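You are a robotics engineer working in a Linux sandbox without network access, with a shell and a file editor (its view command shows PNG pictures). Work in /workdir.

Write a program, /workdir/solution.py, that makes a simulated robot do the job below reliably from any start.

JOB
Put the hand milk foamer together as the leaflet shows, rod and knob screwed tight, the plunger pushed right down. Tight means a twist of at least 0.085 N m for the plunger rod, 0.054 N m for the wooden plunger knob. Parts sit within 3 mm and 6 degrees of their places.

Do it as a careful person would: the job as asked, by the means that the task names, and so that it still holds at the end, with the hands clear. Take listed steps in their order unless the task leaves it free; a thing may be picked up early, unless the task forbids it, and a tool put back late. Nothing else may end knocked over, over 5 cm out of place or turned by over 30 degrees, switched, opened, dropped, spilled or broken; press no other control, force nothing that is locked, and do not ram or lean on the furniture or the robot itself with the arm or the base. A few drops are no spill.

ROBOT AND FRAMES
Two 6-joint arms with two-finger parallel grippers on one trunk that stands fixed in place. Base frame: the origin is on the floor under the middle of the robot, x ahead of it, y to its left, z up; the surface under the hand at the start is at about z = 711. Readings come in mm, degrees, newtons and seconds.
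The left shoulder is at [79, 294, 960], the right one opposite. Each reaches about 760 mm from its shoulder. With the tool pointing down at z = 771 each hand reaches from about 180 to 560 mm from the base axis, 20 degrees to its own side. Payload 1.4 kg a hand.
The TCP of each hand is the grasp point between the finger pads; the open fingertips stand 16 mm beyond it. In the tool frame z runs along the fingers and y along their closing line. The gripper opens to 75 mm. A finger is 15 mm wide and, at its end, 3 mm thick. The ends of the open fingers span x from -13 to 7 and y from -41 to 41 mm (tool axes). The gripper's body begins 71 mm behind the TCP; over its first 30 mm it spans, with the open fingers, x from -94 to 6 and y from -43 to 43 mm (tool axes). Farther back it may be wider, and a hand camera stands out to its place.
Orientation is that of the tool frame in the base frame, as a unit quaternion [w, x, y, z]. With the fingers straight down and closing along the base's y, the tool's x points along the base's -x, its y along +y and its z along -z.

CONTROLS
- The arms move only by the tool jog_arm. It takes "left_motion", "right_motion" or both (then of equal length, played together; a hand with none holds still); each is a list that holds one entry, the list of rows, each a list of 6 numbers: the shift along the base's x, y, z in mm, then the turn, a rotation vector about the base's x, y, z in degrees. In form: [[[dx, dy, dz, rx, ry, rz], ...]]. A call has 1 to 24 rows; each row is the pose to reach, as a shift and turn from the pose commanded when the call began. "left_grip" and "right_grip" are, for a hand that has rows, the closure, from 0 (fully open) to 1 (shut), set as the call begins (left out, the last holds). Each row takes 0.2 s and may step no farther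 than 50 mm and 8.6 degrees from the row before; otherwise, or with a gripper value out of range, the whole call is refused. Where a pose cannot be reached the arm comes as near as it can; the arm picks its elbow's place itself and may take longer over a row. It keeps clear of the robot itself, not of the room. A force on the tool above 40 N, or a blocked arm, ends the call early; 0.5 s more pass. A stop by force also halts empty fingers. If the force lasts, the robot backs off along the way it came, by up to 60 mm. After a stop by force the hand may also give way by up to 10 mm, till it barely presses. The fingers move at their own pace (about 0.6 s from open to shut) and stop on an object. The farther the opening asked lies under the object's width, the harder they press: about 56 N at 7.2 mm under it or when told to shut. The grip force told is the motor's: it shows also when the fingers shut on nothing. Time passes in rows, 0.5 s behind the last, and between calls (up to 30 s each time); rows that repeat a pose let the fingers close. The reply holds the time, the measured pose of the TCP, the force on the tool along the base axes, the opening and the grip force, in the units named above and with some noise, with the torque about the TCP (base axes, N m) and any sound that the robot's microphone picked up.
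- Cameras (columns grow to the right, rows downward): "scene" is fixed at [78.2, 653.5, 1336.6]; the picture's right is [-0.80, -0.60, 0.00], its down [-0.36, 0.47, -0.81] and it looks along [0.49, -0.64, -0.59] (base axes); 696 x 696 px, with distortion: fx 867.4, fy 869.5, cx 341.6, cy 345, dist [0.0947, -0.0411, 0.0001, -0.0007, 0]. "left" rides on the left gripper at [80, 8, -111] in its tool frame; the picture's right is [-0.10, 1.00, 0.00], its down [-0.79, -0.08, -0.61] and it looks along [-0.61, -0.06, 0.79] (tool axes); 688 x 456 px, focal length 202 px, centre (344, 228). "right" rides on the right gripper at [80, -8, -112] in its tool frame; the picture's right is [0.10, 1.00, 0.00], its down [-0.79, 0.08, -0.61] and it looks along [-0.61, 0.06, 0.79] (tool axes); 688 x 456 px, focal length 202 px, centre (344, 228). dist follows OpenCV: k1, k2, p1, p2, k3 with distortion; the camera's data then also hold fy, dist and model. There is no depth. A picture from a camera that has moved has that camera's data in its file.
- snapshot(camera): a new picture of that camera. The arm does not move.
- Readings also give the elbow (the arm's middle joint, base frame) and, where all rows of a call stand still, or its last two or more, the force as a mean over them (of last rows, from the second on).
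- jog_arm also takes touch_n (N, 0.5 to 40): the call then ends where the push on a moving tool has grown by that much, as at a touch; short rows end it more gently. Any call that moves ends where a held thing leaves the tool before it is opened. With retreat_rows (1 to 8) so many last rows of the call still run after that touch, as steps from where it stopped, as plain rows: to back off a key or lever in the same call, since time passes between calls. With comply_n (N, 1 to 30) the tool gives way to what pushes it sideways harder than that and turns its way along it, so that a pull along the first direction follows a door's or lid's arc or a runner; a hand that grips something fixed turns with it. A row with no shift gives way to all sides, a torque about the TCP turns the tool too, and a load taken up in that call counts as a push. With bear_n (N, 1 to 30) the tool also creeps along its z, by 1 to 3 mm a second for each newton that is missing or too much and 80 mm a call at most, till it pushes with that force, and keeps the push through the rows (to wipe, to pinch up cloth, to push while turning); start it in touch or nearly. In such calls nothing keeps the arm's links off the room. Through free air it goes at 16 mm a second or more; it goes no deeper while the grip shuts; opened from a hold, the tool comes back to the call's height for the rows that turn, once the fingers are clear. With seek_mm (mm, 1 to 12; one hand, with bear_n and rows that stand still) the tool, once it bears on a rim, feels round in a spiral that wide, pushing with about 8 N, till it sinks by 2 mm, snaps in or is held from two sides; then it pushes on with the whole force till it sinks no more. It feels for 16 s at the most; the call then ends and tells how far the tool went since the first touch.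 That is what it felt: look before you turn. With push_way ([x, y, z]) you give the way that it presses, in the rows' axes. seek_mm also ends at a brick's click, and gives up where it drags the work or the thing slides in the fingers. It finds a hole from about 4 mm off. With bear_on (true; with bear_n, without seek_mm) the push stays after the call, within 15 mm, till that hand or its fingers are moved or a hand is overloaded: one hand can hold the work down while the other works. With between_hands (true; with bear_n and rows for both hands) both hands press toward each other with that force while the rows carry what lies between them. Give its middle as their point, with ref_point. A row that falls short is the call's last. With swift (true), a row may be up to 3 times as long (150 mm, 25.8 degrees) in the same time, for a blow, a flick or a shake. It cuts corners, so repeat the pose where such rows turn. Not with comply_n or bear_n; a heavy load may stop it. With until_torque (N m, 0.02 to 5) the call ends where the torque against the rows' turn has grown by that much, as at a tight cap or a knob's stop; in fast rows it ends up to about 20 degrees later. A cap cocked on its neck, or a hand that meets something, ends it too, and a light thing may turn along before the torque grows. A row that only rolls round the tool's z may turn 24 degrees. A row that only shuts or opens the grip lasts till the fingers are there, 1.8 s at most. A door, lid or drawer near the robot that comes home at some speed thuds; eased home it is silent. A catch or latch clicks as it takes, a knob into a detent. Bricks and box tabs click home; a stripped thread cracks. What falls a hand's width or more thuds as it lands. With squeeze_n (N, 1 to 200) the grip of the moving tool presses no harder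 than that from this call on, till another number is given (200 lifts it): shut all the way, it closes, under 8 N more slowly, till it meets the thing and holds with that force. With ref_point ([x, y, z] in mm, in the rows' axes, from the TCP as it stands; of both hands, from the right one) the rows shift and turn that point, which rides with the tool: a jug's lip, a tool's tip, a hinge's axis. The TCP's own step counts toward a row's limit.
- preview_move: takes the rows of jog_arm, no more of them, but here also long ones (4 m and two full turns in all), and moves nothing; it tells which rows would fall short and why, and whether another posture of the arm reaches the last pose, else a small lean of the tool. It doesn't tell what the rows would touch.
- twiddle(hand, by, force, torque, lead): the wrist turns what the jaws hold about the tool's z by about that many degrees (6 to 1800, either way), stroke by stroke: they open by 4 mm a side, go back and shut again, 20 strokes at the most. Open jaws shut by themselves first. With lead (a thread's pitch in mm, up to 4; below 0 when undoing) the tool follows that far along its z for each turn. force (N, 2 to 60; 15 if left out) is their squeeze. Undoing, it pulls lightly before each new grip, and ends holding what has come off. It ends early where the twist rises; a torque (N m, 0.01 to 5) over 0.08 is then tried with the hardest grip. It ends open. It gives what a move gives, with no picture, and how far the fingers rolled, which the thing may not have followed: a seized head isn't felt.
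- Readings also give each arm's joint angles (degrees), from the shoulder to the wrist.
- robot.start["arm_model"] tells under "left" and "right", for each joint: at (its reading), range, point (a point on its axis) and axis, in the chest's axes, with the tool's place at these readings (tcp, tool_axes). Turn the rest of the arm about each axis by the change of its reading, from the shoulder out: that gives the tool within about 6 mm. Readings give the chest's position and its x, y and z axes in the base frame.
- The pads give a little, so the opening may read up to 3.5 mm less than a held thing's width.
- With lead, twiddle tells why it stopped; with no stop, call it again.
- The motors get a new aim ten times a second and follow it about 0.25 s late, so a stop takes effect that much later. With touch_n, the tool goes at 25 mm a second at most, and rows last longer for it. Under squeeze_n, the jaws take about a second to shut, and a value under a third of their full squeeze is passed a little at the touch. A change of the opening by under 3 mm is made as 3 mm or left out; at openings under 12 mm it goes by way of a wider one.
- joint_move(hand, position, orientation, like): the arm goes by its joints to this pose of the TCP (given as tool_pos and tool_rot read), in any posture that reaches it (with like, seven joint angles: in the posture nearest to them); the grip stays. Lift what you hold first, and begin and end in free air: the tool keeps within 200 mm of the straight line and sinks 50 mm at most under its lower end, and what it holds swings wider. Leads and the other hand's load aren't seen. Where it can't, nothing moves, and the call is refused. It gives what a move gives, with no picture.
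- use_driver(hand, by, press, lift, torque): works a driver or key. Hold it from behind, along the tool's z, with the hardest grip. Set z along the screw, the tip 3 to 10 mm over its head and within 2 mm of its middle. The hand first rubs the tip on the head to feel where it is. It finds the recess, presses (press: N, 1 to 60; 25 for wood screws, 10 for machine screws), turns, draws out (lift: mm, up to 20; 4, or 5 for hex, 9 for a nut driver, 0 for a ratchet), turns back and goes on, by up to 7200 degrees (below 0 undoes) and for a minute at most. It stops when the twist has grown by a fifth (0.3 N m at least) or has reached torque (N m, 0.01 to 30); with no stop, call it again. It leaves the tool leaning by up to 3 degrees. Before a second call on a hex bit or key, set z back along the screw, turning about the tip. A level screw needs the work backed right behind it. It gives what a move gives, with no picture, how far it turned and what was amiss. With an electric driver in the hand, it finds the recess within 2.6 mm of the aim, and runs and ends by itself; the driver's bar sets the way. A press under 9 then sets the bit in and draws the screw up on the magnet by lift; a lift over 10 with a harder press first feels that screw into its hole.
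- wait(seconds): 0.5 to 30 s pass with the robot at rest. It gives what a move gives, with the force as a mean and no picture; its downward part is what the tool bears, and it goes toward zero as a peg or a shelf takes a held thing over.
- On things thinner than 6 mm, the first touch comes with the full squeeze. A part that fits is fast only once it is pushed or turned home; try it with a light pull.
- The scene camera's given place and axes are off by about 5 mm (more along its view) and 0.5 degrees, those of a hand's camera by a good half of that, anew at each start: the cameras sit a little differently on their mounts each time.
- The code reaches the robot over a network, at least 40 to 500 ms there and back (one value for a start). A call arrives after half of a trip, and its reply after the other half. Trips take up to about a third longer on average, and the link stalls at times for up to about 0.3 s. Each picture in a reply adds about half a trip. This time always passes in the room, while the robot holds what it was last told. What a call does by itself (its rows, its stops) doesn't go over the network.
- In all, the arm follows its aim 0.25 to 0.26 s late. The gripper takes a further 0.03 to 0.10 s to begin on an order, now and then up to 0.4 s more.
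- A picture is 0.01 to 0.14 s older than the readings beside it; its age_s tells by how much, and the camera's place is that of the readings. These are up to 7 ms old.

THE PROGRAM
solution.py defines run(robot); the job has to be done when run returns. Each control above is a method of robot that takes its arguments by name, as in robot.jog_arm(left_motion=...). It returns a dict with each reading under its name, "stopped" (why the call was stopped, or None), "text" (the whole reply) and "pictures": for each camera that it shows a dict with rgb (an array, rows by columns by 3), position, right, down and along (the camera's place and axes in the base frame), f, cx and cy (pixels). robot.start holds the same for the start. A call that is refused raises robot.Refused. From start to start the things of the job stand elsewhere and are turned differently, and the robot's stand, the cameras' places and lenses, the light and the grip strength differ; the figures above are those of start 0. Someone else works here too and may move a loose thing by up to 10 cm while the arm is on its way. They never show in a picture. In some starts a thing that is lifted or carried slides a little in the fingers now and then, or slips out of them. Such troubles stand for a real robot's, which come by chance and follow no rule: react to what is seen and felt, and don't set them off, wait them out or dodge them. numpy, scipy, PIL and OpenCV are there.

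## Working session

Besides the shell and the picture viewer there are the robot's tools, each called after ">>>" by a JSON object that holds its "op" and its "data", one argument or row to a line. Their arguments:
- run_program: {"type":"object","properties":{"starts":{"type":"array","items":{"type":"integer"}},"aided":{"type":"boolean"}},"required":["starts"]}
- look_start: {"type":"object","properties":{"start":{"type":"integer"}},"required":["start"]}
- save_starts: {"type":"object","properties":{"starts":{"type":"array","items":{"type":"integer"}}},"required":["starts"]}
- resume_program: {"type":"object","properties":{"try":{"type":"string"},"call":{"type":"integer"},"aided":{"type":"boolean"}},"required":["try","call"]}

Start 0 reads:
time: 0.0
left_tool_pos: [337.5, 208.7, 970.6]
left_tool_rot: [0.006, 0.0, 1.0, 0.003]
left_wrist_force: [-0.7, 0.1, -0.4]
left_torque: [-0.02, 0.02, -0.03]
left_gripper_width: 74.9
left_grip_force: 0.1
left_joint angles: [16.1, 13.0, 0.0, 92.0, 74.4, 90.5, 16.1]
left_elbow: [135.9, 278.0, 1216.9]
right_tool_pos: [366.8, -462.5, 949.2]
right_tool_rot: [0.004, 0.001, 1.0, -0.007]
right_wrist_force: [0.4, -0.2, 0.8]
right_torque: [0.03, -0.01, 0.02]
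right_gripper_width: 74.9
right_grip_force: 0.1
right_joint angles: [-24.6, 25.1, 0.0, 80.8, 73.5, 90.6, -24.5]
right_elbow: [180.0, -354.9, 1199.0]
chest position: [0.1, -0.1, 960.1]
chest axes: [[1.0, -0.0002, 0.0], [0.0002, 1.0, 0.0], [0.0, 0.0, 1.0]]
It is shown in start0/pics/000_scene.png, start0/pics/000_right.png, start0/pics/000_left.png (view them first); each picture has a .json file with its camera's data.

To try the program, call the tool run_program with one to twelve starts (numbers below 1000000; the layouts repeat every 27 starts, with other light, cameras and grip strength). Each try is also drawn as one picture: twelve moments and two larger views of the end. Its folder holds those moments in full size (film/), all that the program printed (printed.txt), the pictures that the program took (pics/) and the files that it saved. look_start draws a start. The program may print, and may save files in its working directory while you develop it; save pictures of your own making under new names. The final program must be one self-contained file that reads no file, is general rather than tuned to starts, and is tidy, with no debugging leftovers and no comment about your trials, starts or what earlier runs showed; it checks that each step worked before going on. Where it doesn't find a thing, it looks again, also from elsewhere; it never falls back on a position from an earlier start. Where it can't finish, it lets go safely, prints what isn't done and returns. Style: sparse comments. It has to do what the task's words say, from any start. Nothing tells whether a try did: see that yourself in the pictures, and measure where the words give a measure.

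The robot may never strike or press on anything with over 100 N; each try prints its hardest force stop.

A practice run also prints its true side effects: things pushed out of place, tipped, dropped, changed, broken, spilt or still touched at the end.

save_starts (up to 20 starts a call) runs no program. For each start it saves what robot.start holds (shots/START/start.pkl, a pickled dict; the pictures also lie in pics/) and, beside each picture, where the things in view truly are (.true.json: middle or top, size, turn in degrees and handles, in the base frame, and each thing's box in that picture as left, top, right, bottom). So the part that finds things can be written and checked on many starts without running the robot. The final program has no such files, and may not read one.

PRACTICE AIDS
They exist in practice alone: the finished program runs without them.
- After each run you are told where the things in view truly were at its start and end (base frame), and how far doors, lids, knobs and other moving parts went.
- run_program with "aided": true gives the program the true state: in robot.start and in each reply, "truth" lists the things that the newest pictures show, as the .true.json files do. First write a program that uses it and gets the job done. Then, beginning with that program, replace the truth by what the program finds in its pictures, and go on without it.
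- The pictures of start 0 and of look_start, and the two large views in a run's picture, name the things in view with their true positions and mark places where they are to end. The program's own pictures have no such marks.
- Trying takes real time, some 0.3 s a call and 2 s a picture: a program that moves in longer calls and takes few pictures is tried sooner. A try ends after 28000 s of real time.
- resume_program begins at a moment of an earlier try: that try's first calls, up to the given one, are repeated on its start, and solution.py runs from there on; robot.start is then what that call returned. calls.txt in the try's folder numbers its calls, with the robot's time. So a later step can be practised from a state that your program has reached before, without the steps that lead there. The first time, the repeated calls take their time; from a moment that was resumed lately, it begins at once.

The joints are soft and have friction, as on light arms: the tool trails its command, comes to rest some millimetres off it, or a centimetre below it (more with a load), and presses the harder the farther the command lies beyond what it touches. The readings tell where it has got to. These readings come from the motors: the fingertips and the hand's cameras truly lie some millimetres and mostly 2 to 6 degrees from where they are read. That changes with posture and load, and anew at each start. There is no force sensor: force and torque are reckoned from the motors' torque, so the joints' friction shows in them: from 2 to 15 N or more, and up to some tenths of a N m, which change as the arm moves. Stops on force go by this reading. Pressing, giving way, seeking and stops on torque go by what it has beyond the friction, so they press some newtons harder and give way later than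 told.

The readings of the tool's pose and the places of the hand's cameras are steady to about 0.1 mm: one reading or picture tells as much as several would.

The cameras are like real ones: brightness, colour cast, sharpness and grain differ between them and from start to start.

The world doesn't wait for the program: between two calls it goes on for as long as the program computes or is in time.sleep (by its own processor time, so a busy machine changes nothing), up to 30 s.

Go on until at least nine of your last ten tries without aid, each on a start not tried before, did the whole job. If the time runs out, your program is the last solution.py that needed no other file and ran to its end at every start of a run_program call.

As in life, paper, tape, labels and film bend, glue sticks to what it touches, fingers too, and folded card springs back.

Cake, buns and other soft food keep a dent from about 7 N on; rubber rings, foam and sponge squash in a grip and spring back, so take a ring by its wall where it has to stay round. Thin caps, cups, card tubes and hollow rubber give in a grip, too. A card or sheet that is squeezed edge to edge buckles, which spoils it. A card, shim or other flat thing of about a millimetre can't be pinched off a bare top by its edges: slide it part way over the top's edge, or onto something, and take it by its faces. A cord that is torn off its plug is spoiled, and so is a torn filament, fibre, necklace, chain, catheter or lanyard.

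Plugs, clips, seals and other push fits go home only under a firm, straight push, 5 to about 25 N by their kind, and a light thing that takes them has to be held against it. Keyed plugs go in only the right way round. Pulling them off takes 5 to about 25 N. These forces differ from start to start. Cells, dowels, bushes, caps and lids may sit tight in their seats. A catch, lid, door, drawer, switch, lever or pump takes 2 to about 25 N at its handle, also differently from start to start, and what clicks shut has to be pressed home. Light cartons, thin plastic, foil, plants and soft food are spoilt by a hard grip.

```bash
cd /workdir; ls -laR . | head -50; cat start0/pics/*.json; nproc; free -g; python3 -c "import cv2, numpy, scipy; print(cv2.__version__, numpy.__version__, scipy.__version__)"; pip list 2>/dev/null
```

```text
.:
total 16
drwxr-xr-x  4 agent agent 4096 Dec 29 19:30 .
drwxr-xr-x 22 root  root  4096 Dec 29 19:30 ..
drwxr-xr-x  2 agent agent 4096 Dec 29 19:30 pics
drwxr-xr-x  3 agent agent 4096 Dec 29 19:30 start0

./pics:
total 8
drwxr-xr-x 2 agent agent 4096 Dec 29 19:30 .
drwxr-xr-x 4 agent agent 4096 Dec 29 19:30 ..

./start0:
total 12
drwxr-xr-x 3 agent agent 4096 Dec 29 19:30 .
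drwxr-xr-x 4 agent agent 4096 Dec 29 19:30 ..
drwxr-xr-x 2 agent agent 4096 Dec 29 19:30 pics

./start0/pics:
total 1636
drwxr-xr-x 2 agent agent   4096 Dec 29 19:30 .
drwxr-xr-x 3 agent agent   4096 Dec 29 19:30 ..
-rw-r--r-- 1 agent agent    194 Jan  1  1970 000_left.json
-rw-r--r-- 1 agent agent 434388 Jan  1  1970 000_left.png
-rw-r--r-- 1 agent agent    197 Jan  1  1970 000_right.json
-rw-r--r-- 1 agent agent 471306 Jan  1  1970 000_right.png
-rw-r--r-- 1 agent agent    274 Jan  1  1970 000_scene.json
-rw-r--r-- 1 agent agent 739932 Jan  1  1970 000_scene.png
{"position": [257.0, 216.0, 1080.0], "right": [0.0977, 0.9952, 0.0055], "down": [0.78, -0.0799, 0.6206], "along": [0.6181, -0.0565, -0.784], "f": 202.4, "cx": 344.0, "cy": 228.0, "age_s": 0.018}{"position": [286.3, -468.5, 1059.7], "right": [-0.0944, 0.9954, -0.0163], "down": [0.7838, 0.0843, 0.6152], "along": [0.6137, 0.0453, -0.7882], "f": 202.4, "cx": 344.0, "cy": 228.0, "age_s": 0.03}{"position": [78.2, 653.5, 1336.6], "right": [-0.7975, -0.6033, 0.0], "down": [-0.3554, 0.4699, -0.808], "along": [0.4875, -0.6444, -0.5892], "f": 867.4, "cx": 341.6, "cy": 345.0, "fy": 869.5, "dist": [0.0947, -0.0411, 0.0001, -0.0007, 0], "model": "radial", "age_s": 0.085}2
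               total        used        free      shared  buff/cache   available
Mem:               3           0           3           0           0           3
Swap:              0           0           0
4.12.0 2.3.5 1.16.1
```

View /workdir/start0/pics/000_scene.png

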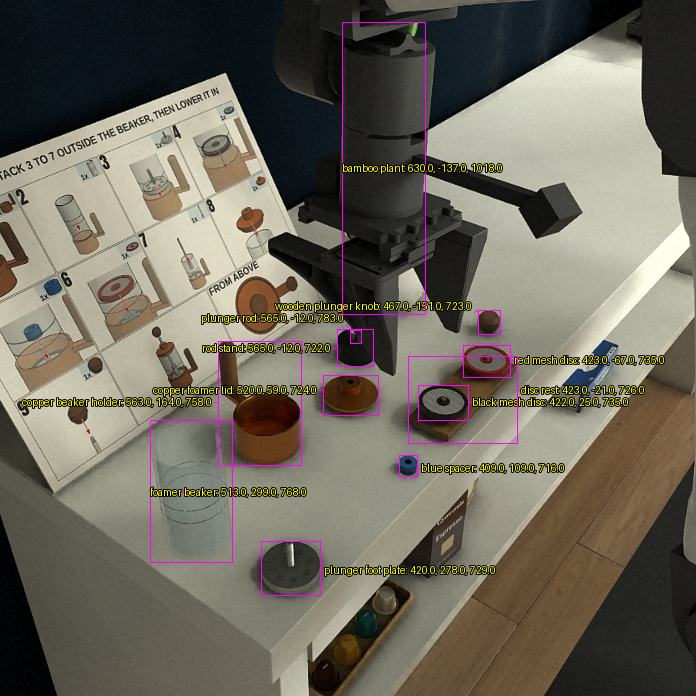

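View /workdir/start0/pics/000_right.png

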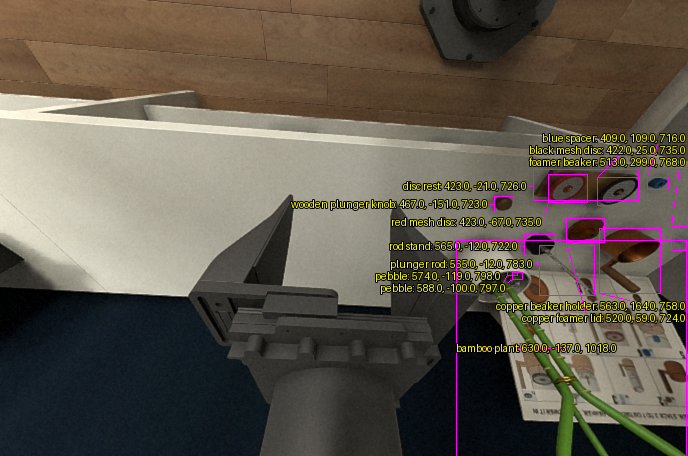

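View /workdir/start0/pics/000_left.png

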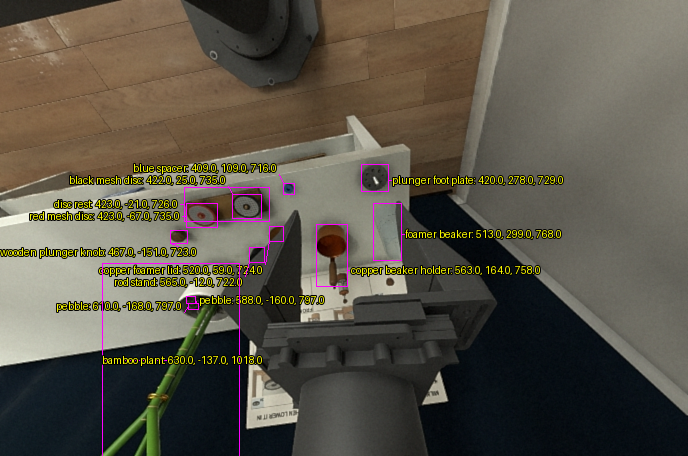

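>>> {"op": "save_starts", "data": {
  "starts": [0,1,2,3,4,5,6,7,8,9,10,11,12,13,14,15,16,17,18,19]
}}

```text
shots/0: start.pkl, pics/000_scene.true.json, pics/000_right.true.json, pics/000_left.true.json
shots/1: start.pkl, pics/000_scene.true.json, pics/000_right.true.json, pics/000_left.true.json
shots/2: start.pkl, pics/000_scene.true.json, pics/000_right.true.json, pics/000_left.true.json
shots/3: start.pkl, pics/000_scene.true.json, pics/000_right.true.json, pics/000_left.true.json
shots/4: start.pkl, pics/000_scene.true.json, pics/000_right.true.json, pics/000_left.true.json
shots/5: start.pkl, pics/000_scene.true.json, pics/000_right.true.json, pics/000_left.true.json
shots/6: start.pkl, pics/000_scene.true.json, pics/000_right.true.json, pics/000_left.true.json
shots/7: start.pkl, pics/000_scene.true.json, pics/000_right.true.json, pics/000_left.true.json
shots/8: start.pkl, pics/000_scene.true.json, pics/000_right.true.json, pics/000_left.true.json
shots/9: start.pkl, pics/000_scene.true.json, pics/000_right.true.json, pics/000_left.true.json
shots/10: start.pkl, pics/000_scene.true.json, pics/000_right.true.json, pics/000_left.true.json
shots/11: start.pkl, pics/000_scene.true.json, pics/000_right.true.json, pics/000_left.true.json
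shots/12: start.pkl, pics/000_scene.true.json, pics/000_right.true.json, pics/000_left.true.json
shots/13: start.pkl, pics/000_scene.true.json, pics/000_right.true.json, pics/000_left.true.json
shots/14: start.pkl, pics/000_scene.true.json, pics/000_right.true.json, pics/000_left.true.json
shots/15: start.pkl, pics/000_scene.true.json, pics/000_right.true.json, pics/000_left.true.json
shots/16: start.pkl, pics/000_scene.true.json, pics/000_right.true.json, pics/000_left.true.json
shots/17: start.pkl, pics/000_scene.true.json, pics/000_right.true.json, pics/000_left.true.json
shots/18: start.pkl, pics/000_scene.true.json, pics/000_right.true.json, pics/000_left.true.json
shots/19: start.pkl, pics/000_scene.true.json, pics/000_right.true.json, pics/000_left.true.json
```

>>> {"op": "look_start", "data": {
  "start": 1
}}

```text
time: 0.0
left_tool_pos: [293.5, 161.2, 987.7]
left_tool_rot: [0.003, 0.002, 1.0, 0.001]
left_wrist_force: [0.0, -0.6, 0.1]
left_torque: [0.01, -0.01, -0.01]
left_gripper_width: 75.0
left_grip_force: 0.1
left_joint angles: [26.7, 8.1, 0.0, 94.1, 77.5, 90.2, 26.6]
left_elbow: [111.0, 274.1, 1221.0]
right_tool_pos: [267.8, -453.8, 997.6]
right_tool_rot: [0.001, 0.003, 1.0, -0.006]
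right_wrist_force: [0.1, -0.2, -0.4]
right_torque: [0.04, 0.05, 0.0]
right_gripper_width: 75.0
right_grip_force: 0.0
right_joint angles: [-31.1, 4.7, 0.0, 95.7, 79.2, 90.5, -30.8]
right_elbow: [96.0, -322.1, 1223.0]
chest position: [-0.0, 0.0, 960.0]
chest axes: [[1.0, -0.0002, 0.0], [0.0002, 1.0, 0.0], [0.0, 0.0, 1.0]]
pictures: runs/002_start1/pics/000_scene.png, runs/002_start1/pics/000_right.png, runs/002_start1/pics/000_left.png
```

```bash
cd /workdir; ls -R shots/0 runs; cat shots/0/pics/000_scene.true.json; echo; python3 -c "
import pickle,numpy as np
d=pickle.load(open('shots/0/start.pkl','rb'))
for k,v in d.items():
    if k=='pictures':
        for c,p in v.items(): print(c,{a:(b if a!='rgb' else b.shape) for a,b in p.items()})
    else: print(k,repr(v))
"
```

```text
runs:
002_start1

runs/002_start1:
pics

runs/002_start1/pics:
000_left.json
000_left.png
000_right.json
000_right.png
000_scene.json
000_scene.png

shots/0:
pics
start.pkl

shots/0/pics:
000_left.json
000_left.png
000_left.true.json
000_right.json
000_right.png
000_right.true.json
000_scene.json
000_scene.png
000_scene.true.json
{"time_s": 0.0, "things": [{"name": "copper beaker holder", "centre": [563.0, 164.0, 758.0], "size": [103.0, 68.0, 95.0], "yaw": -8.0, "tilt": 0, "foot_top_z": [711.0, 806.0], "box": [218, 341, 301, 465]}, {"name": "foamer beaker", "centre": [513.0, 299.0, 768.0], "size": [60.0, 60.0, 115.0], "yaw": 4.0, "tilt": 0, "foot_top_z": [711.0, 826.0], "box": [150, 420, 232, 562]}, {"name": "plunger foot plate", "centre": [420.0, 278.0, 729.0], "size": [52.0, 52.0, 37.0], "yaw": 51.0, "tilt": 0, "foot_top_z": [711.0, 748.0], "box": [261, 541, 320, 595]}, {"name": "black mesh disc", "centre": [422.0, 25.0, 735.0], "size": [52.0, 52.0, 5.0], "yaw": -89.0, "tilt": 0, "foot_top_z":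 [733.0, 738.0], "box": [418, 385, 468, 420]}, {"name": "blue spacer", "centre": [409.0, 109.0, 716.0], "size": [18.0, 18.0, 10.0], "yaw": -12.0, "tilt": 0, "foot_top_z": [711.0, 721.0], "box": [399, 455, 417, 476]}, {"name": "red mesh disc", "centre": [423.0, -67.0, 735.0], "size": [52.0, 52.0, 5.0], "yaw": -89.0, "tilt": 0, "foot_top_z": [733.0, 738.0], "box": [463, 345, 510, 377]}, {"name": "copper foamer lid", "centre": [520.0, 59.0, 724.0], "size": [61.0, 61.0, 26.0], "yaw": -79.0, "tilt": 0, "foot_top_z": [711.0, 737.0], "box": [323, 375, 378, 415]}, {"name": "plunger rod", "centre": [565.0, -12.0, 783.0], "size": [14.0, 14.0, 133.0], "yaw": -90.0, "tilt": 0, "foot_top_z": [717.0, 850.0], "box": [350, 330, 361, 343]}, {"name": "wooden plunger knob", "centre": [467.0, -151.0, 723.0], "size": [27.0, 27.0, 25.0], "yaw": -9.0, "tilt": 0, "foot_top_z": [711.0, 736.0], "box": [478, 310, 500, 334]}, {"name": "disc rest", "centre": [423.0, -21.0, 726.0], "size": [150.0, 50.0, 30.0], "yaw": -89.0, "tilt": 0, "foot_top_z": [711.0, 741.0], "box": [408, 356, 517, 443]}, {"name": "pebble", "centre": [588.0, -160.0, 797.0], "size": [17.0, 15.0, 9.0], "yaw": -70.0, "tilt": 0, "foot_top_z": [793.0, 802.0]}, {"name": "rod stand", "centre": [565.0, -12.0, 722.0], "size": [46.0, 46.0, 22.0], "yaw": -90.0, "tilt": 0, "foot_top_z": [711.0, 733.0], "box": [337, 329, 373, 366]}, {"name": "pebble", "centre": [610.0, -168.0, 797.0], "size": [17.0, 15.0, 9.0], "yaw": -75.0, "tilt": 0, "foot_top_z": [793.0, 802.0]}, {"name": "pebble", "centre": [574.0, -119.0, 798.0], "size": [17.0, 15.0, 10.0], "yaw": -61.0, "tilt": 0, "foot_top_z": [793.0, 803.0]}, {"name": "bamboo plant", "centre": [630.0, -137.0, 1018.0], "size": [201.0, 178.0, 614.0], "yaw": -80.0, "tilt": 0, "foot_top_z": [711.0, 1324.0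], "box": [342, 22, 425, 314]}, {"name": "pebble", "centre": [588.0, -100.0, 797.0], "size": [17.0, 15.0, 9.0], "yaw": -4.0, "tilt": 0, "foot_top_z": [793.0, 802.0]}]}
stopped None
text 'time: 0.0\nleft_tool_pos: [337.5, 208.7, 970.6]\nleft_tool_rot: [0.006, 0.0, 1.0, 0.003]\nleft_wrist_force: [-0.7, 0.1, -0.4]\nleft_torque: [-0.02, 0.02, -0.03]\nleft_gripper_width: 74.9\nleft_grip_force: 0.1\nleft_joint angles: [16.1, 13.0, 0.0, 92.0, 74.4, 90.5, 16.1]\nleft_elbow: [135.9, 278.0, 1216.9]\nright_tool_pos: [366.8, -462.5, 949.2]\nright_tool_rot: [0.004, 0.001, 1.0, -0.007]\nright_wrist_force: [0.4, -0.2, 0.8]\nright_torque: [0.03, -0.01, 0.02]\nright_gripper_width: 74.9\nright_grip_force: 0.1\nright_joint angles: [-24.6, 25.1, 0.0, 80.8, 73.5, 90.6, -24.5]\nright_elbow: [180.0, -354.9, 1199.0]\nchest position: [0.1, -0.1, 960.1]\nchest axes: [[1.0, -0.0002, 0.0], [0.0002, 1.0, 0.0], [0.0, 0.0, 1.0]]'
time 0.0
left_tool_pos [337.5, 208.7, 970.6]
left_tool_rot [0.006, 0.0, 1.0, 0.003]
left_wrist_force [-0.7, 0.1, -0.4]
left_torque [-0.02, 0.02, -0.03]
left_gripper_width 74.9
left_grip_force 0.1
left_joint angles [16.1, 13.0, 0.0, 92.0, 74.4, 90.5, 16.1]
left_elbow [135.9, 278.0, 1216.9]
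right_tool_pos [366.8, -462.5, 949.2]
right_tool_rot [0.004, 0.001, 1.0, -0.007]
right_wrist_force [0.4, -0.2, 0.8]
right_torque [0.03, -0.01, 0.02]
right_gripper_width 74.9
right_grip_force 0.1
right_joint angles [-24.6, 25.1, 0.0, 80.8, 73.5, 90.6, -24.5]
right_elbow [180.0, -354.9, 1199.0]
chest position [0.1, -0.1, 960.1]
chest axes [[1.0, -0.0002, 0.0], [0.0002, 1.0, 0.0], [0.0, 0.0, 1.0]]
scene {'position': array([  78.2,  653.5, 1336.6]), 'right': array([-0.7975, -0.6033,  0.    ]), 'down': array([-0.3554,  0.4699, -0.808 ]), 'along': array([ 0.4875, -0.6444, -0.5892]), 'f': 867.4, 'cx': 341.6, 'cy': 345.0, 'fy': 869.5, 'dist': array([ 0.0947, -0.0411,  0.0001, -0.0007,  0.    ]), 'model': 'radial', 'age_s': 0.085, 'rgb': (696, 696, 3)}
right {'position': array([ 286.3, -468.5, 1059.7]), 'right': array([-0.0944,  0.9954, -0.0163]), 'down': array([0.7838, 0.0843, 0.6152]), 'along': array([ 0.6137,  0.0453, -0.7882]), 'f': 202.4, 'cx': 344.0, 'cy': 228.0, 'age_s': 0.03, 'rgb': (456, 688, 3)}
left {'position': array([ 257.,  216., 1080.]), 'right': array([0.0977, 0.9952, 0.0055]), 'down': array([ 0.78  , -0.0799,  0.6206]), 'along': array([ 0.6181, -0.0565, -0.784 ]), 'f': 202.4, 'cx': 344.0, 'cy': 228.0, 'age_s': 0.018, 'rgb': (456, 688, 3)}
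arm_model {'left': {'at': [16.07, 13.02, 0.0, 92.03, 74.36, 90.5, 16.08], 'range': [[-148.0, 173.0], [-88.0, 118.0], [0.0, 0.0], [2.0, 175.0], [-88.0, 88.0], [2.0, 178.0], [-118.0, 118.0]], 'point': [[60.0, 300.0, -40.9], [79.2, 294.4, 0.0], [79.2, 294.4, 0.0], [136.4, 278.0, 257.2], [378.7, 208.1, 251.5], [417.4, 197.0, 177.9], [379.9, 208.2, 142.2]], 'axis': [[0.0, 0.0, -1.0], [0.2769, 0.9609, 0.0], [0.0, 0.0, 0.0], [0.2769, 0.9609, 0.0], [0.2769, 0.9609, 0.0], [0.9609, -0.2769, 0.0102], [-0.0122, -0.0056, 0.9999]], 'slides': [False, False, False, False, False, False, False], 'tcp': [337.5, 208.9, 10.7], 'tool_axes': [[-0.9999, -0.0002, -0.0122], [-0.0002, 1.0, 0.0056], [0.0122, 0.0056, -0.9999]]}, 'right': {'at': [-24.58, 25.07, 0.0, 80.81, 73.46, 90.59, -24.45], 'range': [[-148.0, 173.0], [-88.0, 118.0], [0.0, 0.0], [2.0, 175.0], [-88.0, 88.0], [2.0, 178.0], [-118.0, 118.0]], 'point': [[60.0, -300.0, -40.9], [78.2, -308.3, 0.0], [78.2, -308.3, 0.0], [179.9, -354.8, 239.1], [409.1, -459.7, 229.8], [445.8, -476.5, 156.3], [410.1, -460.6, 120.5]], 'axis': [[0.0, 0.0, 1.0], [0.416, 0.9093, 0.0], [0.0, 0.0, 0.0], [0.416, 0.9093, 0.0], [0.416, 0.9093, 0.0], [-0.9093, 0.416, -0.0115], [0.0062, -0.0142, -0.9999]], 'slides': [False, False, False, False, False, False, False], 'tcp': [366.9, -462.3, -10.8], 'tool_axes': [[-1.0, 0.0023, -0.0062], [0.0024, 0.9999, -0.0142], [0.0062, -0.0142, -0.9999]]}}
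```

View /workdir/runs/002_start1/pics/000_scene.png

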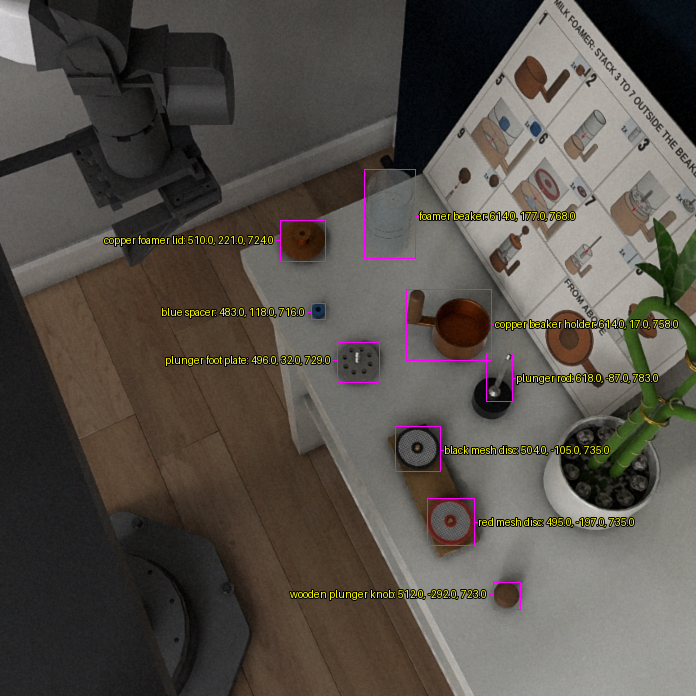

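>>> {"op": "save_starts", "data": {
  "starts": [20,21,22,23,24,25,26,27,28,29,30,31,32,33,34,35,36,37,38,39]
}}

```text
shots/20: start.pkl, pics/000_scene.true.json, pics/000_right.true.json, pics/000_left.true.json
shots/21: start.pkl, pics/000_scene.true.json, pics/000_right.true.json, pics/000_left.true.json
shots/22: start.pkl, pics/000_scene.true.json, pics/000_right.true.json, pics/000_left.true.json
shots/23: start.pkl, pics/000_scene.true.json, pics/000_right.true.json, pics/000_left.true.json
shots/24: start.pkl, pics/000_scene.true.json, pics/000_right.true.json, pics/000_left.true.json
shots/25: start.pkl, pics/000_scene.true.json, pics/000_right.true.json, pics/000_left.true.json
shots/26: start.pkl, pics/000_scene.true.json, pics/000_right.true.json, pics/000_left.true.json
shots/27: start.pkl, pics/000_scene.true.json, pics/000_right.true.json, pics/000_left.true.json
shots/28: start.pkl, pics/000_scene.true.json, pics/000_right.true.json, pics/000_left.true.json
shots/29: start.pkl, pics/000_scene.true.json, pics/000_right.true.json, pics/000_left.true.json
shots/30: start.pkl, pics/000_scene.true.json, pics/000_right.true.json, pics/000_left.true.json
shots/31: start.pkl, pics/000_scene.true.json, pics/000_right.true.json, pics/000_left.true.json
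shots/32: start.pkl, pics/000_scene.true.json, pics/000_right.true.json, pics/000_left.true.json
shots/33: start.pkl, pics/000_scene.true.json, pics/000_right.true.json, pics/000_left.true.json
shots/34: start.pkl, pics/000_scene.true.json, pics/000_right.true.json, pics/000_left.true.json
shots/35: start.pkl, pics/000_scene.true.json, pics/000_right.true.json, pics/000_left.true.json
shots/36: start.pkl, pics/000_scene.true.json, pics/000_right.true.json, pics/000_left.true.json
shots/37: start.pkl, pics/000_scene.true.json, pics/000_right.true.json, pics/000_left.true.json
shots/38: start.pkl, pics/000_scene.true.json, pics/000_right.true.json, pics/000_left.true.json
shots/39: start.pkl, pics/000_scene.true.json, pics/000_right.true.json, pics/000_left.true.json
```

```bash
cd /workdir; mkdir -p dev view; cat > dev/mont.py <<'E'
import pickle,numpy as np,cv2,sys
from PIL import Image
for k in range(3):
    ims=[]
    for s in range(9*k,9*k+9):
        d=pickle.load(open(f'shots/{s}/start.pkl','rb'))
        im=d['pictures']['scene']['rgb'].copy()
        im=cv2.resize(im,(600,600),interpolation=cv2.INTER_AREA)
        cv2.putText(im,str(s),(10,30),0,1,(255,255,0),2)
        ims.append(im)
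    Image.fromarray(np.vstack([np.hstack(ims[3*i:3*i+3]) for i in range(3)])).save(f'view/m{k}.png')
import json
for s in range(40):
    d=pickle.load(open(f'shots/{s}/start.pkl','rb'))
    p=d['pictures']['scene']
    print(s,p['rgb'].shape,p['position'],p['along'],p['f'],d['pictures']['left']['f'],d['pictures']['left']['rgb'].shape,d['left_tool_pos'],d['right_tool_pos'],d['chest position'])
E
python3 dev/mont.py
```

```text
0 (696, 696, 3) [  78.2  653.5 1336.6] [ 0.4875 -0.6444 -0.5892] 867.4 202.4 (456, 688, 3) [337.5, 208.7, 970.6] [366.8, -462.5, 949.2] [0.1, -0.1, 960.1]
1 (696, 696, 3) [ 277.3 -356.6 1712.1] [ 0.1908  0.3895 -0.9011] 870.6 202.4 (456, 688, 3) [293.5, 161.2, 987.7] [267.8, -453.8, 997.6] [-0.0, 0.0, 960.0]
2 (696, 696, 3) [ 109.  -864.3 1648.6] [ 0.2954  0.697  -0.6534] 929.9 202.4 (456, 688, 3) [357.5, 167.5, 950.9] [314.4, -107.2, 977.6] [-0.1, -0.0, 960.0]
3 (696, 696, 3) [ 193.6 -141.2 1762.9] [ 0.1975  0.1963 -0.9605] 636.2 202.4 (456, 688, 3) [304.4, 253.8, 949.6] [307.6, -384.6, 986.6] [-0.0, 0.1, 960.0]
4 (696, 696, 3) [ 203.1 -295.6 1706.9] [ 0.2692  0.3512 -0.8968] 851.6 202.4 (456, 688, 3) [358.3, 164.1, 950.4] [264.9, -458.2, 995.4] [-0.0, 0.1, 959.9]
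5 (696, 696, 3) [ 159.6  629.8 1334. ] [ 0.3818 -0.7105 -0.5911] 771.7 202.4 (456, 688, 3) [275.1, 190.3, 1013.7] [326.1, -76.5, 951.6] [0.0, 0.1, 959.9]
6 (696, 696, 3) [ 286.1  587.2 1548.9] [ 0.2605 -0.4758 -0.8401] 825.6 202.4 (456, 688, 3) [329.3, 215.0, 950.0] [377.3, -443.5, 950.1] [0.0, -0.1, 960.0]
7 (696, 696, 3) [ 316.5  224.4 1689.3] [ 0.1849 -0.0097 -0.9827] 724.4 202.4 (456, 688, 3) [339.6, 201.8, 972.0] [326.3, -74.7, 951.0] [0.1, 0.0, 960.0]
8 (696, 696, 3) [  18.6 -596.4 1036.5] [ 0.52    0.8152 -0.2552] 929.9 202.4 (456, 688, 3) [386.9, 274.0, 956.5] [269.4, -49.9, 992.2] [0.0, 0.0, 959.9]
9 (696, 696, 3) [ 141.6 -168.7 1715.4] [ 0.3395  0.2229 -0.9138] 739.8 202.4 (456, 688, 3) [347.4, 190.5, 950.1] [319.7, -88.8, 950.9] [0.1, -0.2, 960.0]
10 (696, 696, 3) [  80.5 -568.3 1330.5] [ 0.438   0.7039 -0.5592] 911.6 202.4 (456, 688, 3) [357.1, 229.9, 949.8] [267.2, -72.2, 1016.1] [-0.1, -0.0, 960.0]
11 (696, 696, 3) [ 103.9 -763.  1826.4] [ 0.241   0.6098 -0.755 ] 929.9 202.4 (456, 688, 3) [311.5, 242.7, 978.6] [383.4, -433.0, 947.4] [0.0, 0.2, 960.1]
12 (696, 696, 3) [  33.9 -206.5 1730.1] [ 0.3592  0.3546 -0.8633] 929.9 202.4 (456, 688, 3) [325.0, 223.4, 949.8] [367.5, -460.9, 949.1] [0.1, -0.1, 960.1]
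13 (696, 696, 3) [  39.9 -724.6 1326.3] [ 0.4952  0.6989 -0.516 ] 902.3 202.4 (456, 688, 3) [354.6, 167.5, 949.4] [316.0, -108.9, 975.1] [-0.0, -0.1, 960.0]
14 (696, 696, 3) [ 203.6  338.9 1748.4] [ 0.2667 -0.3291 -0.9059] 929.9 202.4 (456, 688, 3) [327.5, 521.4, 951.4] [294.7, -156.0, 993.0] [-0.1, 0.0, 960.0]
15 (696, 696, 3) [  -3.7 -888.6 1541.9] [ 0.3194  0.7434 -0.5876] 929.9 202.4 (456, 688, 3) [325.3, 225.3, 980.6] [326.0, -71.2, 950.8] [-0.0, 0.0, 960.0]
16 (696, 696, 3) [ 145.  -311.3 1724.7] [ 0.209   0.3673 -0.9063] 884.0 202.4 (456, 688, 3) [288.3, 166.6, 996.7] [351.4, -486.3, 948.7] [0.1, -0.0, 960.1]
17 (696, 696, 3) [ 191.3  668.3 1196.8] [ 0.3201 -0.8507 -0.417 ] 683.7 202.4 (456, 688, 3) [322.1, 83.8, 951.0] [347.1, -186.4, 949.9] [0.2, 0.2, 960.1]
18 (696, 696, 3) [-114.2 -890.9 1572.9] [ 0.4527  0.6566 -0.6033] 929.9 202.4 (456, 688, 3) [263.9, 77.2, 998.9] [289.0, -166.4, 992.8] [-0.1, 0.1, 960.0]
19 (696, 696, 3) [  45.3 -722.5 1017. ] [ 0.5067  0.8414 -0.1876] 929.9 202.4 (456, 688, 3) [360.9, 161.1, 950.9] [313.5, -111.4, 978.9] [-0.0, 0.0, 959.8]
20 (696, 696, 3) [ 231.6 -124.1 1767.2] [ 0.2236  0.2411 -0.9444] 917.4 202.4 (456, 688, 3) [351.9, 176.8, 950.5] [277.4, -442.9, 1011.0] [-0.1, 0.1, 960.1]
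21 (696, 696, 3) [  64.1   59.  1646.7] [ 0.3554 -0.1138 -0.9277] 867.5 202.4 (456, 688, 3) [320.0, 91.8, 951.3] [324.0, -223.2, 949.7] [-0.1, -0.1, 960.2]
22 (696, 696, 3) [  36.2  -12.8 1673.2] [ 0.3781 -0.0374 -0.925 ] 878.2 202.4 (456, 688, 3) [308.5, 123.9, 950.2] [301.7, -142.2, 980.6] [0.0, -0.0, 960.1]
23 (696, 696, 3) [ -74.7  652.3 1068. ] [ 0.7049 -0.6543 -0.2739] 929.9 202.4 (456, 688, 3) [315.4, 236.2, 1024.4] [272.2, -24.8, 951.1] [-0.1, 0.1, 959.8]
24 (696, 696, 3) [ -23.2  594.1 1145.8] [ 0.6494 -0.6768 -0.3468] 929.9 202.4 (456, 688, 3) [308.8, 117.1, 995.4] [356.5, -167.6, 950.5] [-0.1, -0.1, 959.8]
25 (696, 696, 3) [ 292.4  -23.8 1767.1] [ 0.2165  0.1991 -0.9558] 900.5 202.4 (456, 688, 3) [312.4, 242.0, 978.4] [288.2, -425.8, 990.5] [0.1, -0.0, 960.0]
26 (696, 696, 3) [ -40.2 -702.4 1338.6] [ 0.5087  0.6797 -0.5285] 756.5 202.4 (456, 688, 3) [327.3, 222.6, 948.8] [346.9, -497.1, 949.0] [0.1, 0.0, 960.0]
27 (696, 696, 3) [ -48.4  602.6 1306.6] [ 0.6334 -0.5671 -0.5265] 929.9 202.4 (456, 688, 3) [272.3, 196.8, 1025.9] [325.9, -74.7, 950.5] [-0.0, -0.0, 960.0]
28 (696, 696, 3) [ 284.9   38.1 1673.9] [ 0.2188 -0.0258 -0.9754] 853.0 202.4 (456, 688, 3) [340.2, 202.5, 949.9] [352.8, -175.3, 950.1] [-0.0, 0.0, 960.0]
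29 (696, 696, 3) [ 104.5 -946.3 1543.2] [ 0.2666  0.778  -0.5688] 929.9 202.4 (456, 688, 3) [359.6, 162.6, 950.7] [307.0, -127.2, 950.5] [-0.1, 0.1, 959.9]
30 (696, 696, 3) [ 263.3  147.2 1707.1] [ 1.665e-01  6.000e-04 -9.860e-01] 870.4 202.4 (456, 688, 3) [304.0, 298.7, 990.7] [270.5, -20.5, 950.7] [-0.1, 0.1, 959.8]
31 (696, 696, 3) [ 333.3  238.  1653.4] [ 0.2261 -0.2717 -0.9355] 834.8 202.4 (456, 688, 3) [313.6, 118.8, 951.4] [353.2, -176.8, 951.0] [0.0, 0.1, 960.0]
32 (696, 696, 3) [ 104.4 -607.9 1310.2] [ 0.3973  0.7294 -0.5569] 829.3 202.4 (456, 688, 3) [283.4, 178.3, 993.3] [268.4, -55.0, 951.1] [0.1, -0.2, 960.2]
33 (696, 696, 3) [ 316.6  -62.4 1689.1] [ 0.1355  0.2603 -0.956 ] 728.3 202.4 (456, 688, 3) [307.3, 247.0, 949.4] [267.7, -58.2, 1009.0] [0.0, -0.1, 960.2]
34 (696, 696, 3) [ 301.5  -29.8 1682.9] [ 0.2464  0.2583 -0.9341] 914.0 202.4 (456, 688, 3) [324.6, 267.2, 988.3] [322.2, -87.9, 950.9] [-0.1, -0.1, 959.9]
35 (696, 696, 3) [ 253.7  772.4 1273.3] [ 0.1658 -0.8243 -0.5414] 701.2 202.4 (456, 688, 3) [276.3, 186.1, 1019.0] [268.4, -52.7, 950.6] [-0.1, 0.0, 959.9]
36 (696, 696, 3) [ -21.9 -175.9 2064.7] [ 0.3863  0.1413 -0.9115] 929.9 202.4 (456, 688, 3) [347.7, 189.7, 950.1] [277.8, -441.6, 1002.7] [-0.1, -0.1, 960.0]
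37 (696, 696, 3) [  98.8 -324.  1723.6] [ 0.2866  0.4078 -0.8669] 929.9 202.4 (456, 688, 3) [351.2, 177.3, 949.8] [354.2, -482.2, 949.2] [-0.0, -0.0, 960.0]
38 (696, 696, 3) [ 289.3  189.8 1684.4] [ 0.2281 -0.0444 -0.9726] 823.2 202.4 (456, 688, 3) [313.1, 241.3, 987.6] [269.8, -35.2, 951.2] [-0.0, 0.0, 959.9]
39 (696, 696, 3) [ -40.1  728.3 1143.6] [ 0.582  -0.7475 -0.3202] 891.5 202.4 (456, 688, 3) [298.4, 258.9, 982.8] [260.8, -77.1, 999.2] [-0.0, 0.1, 959.9]
```

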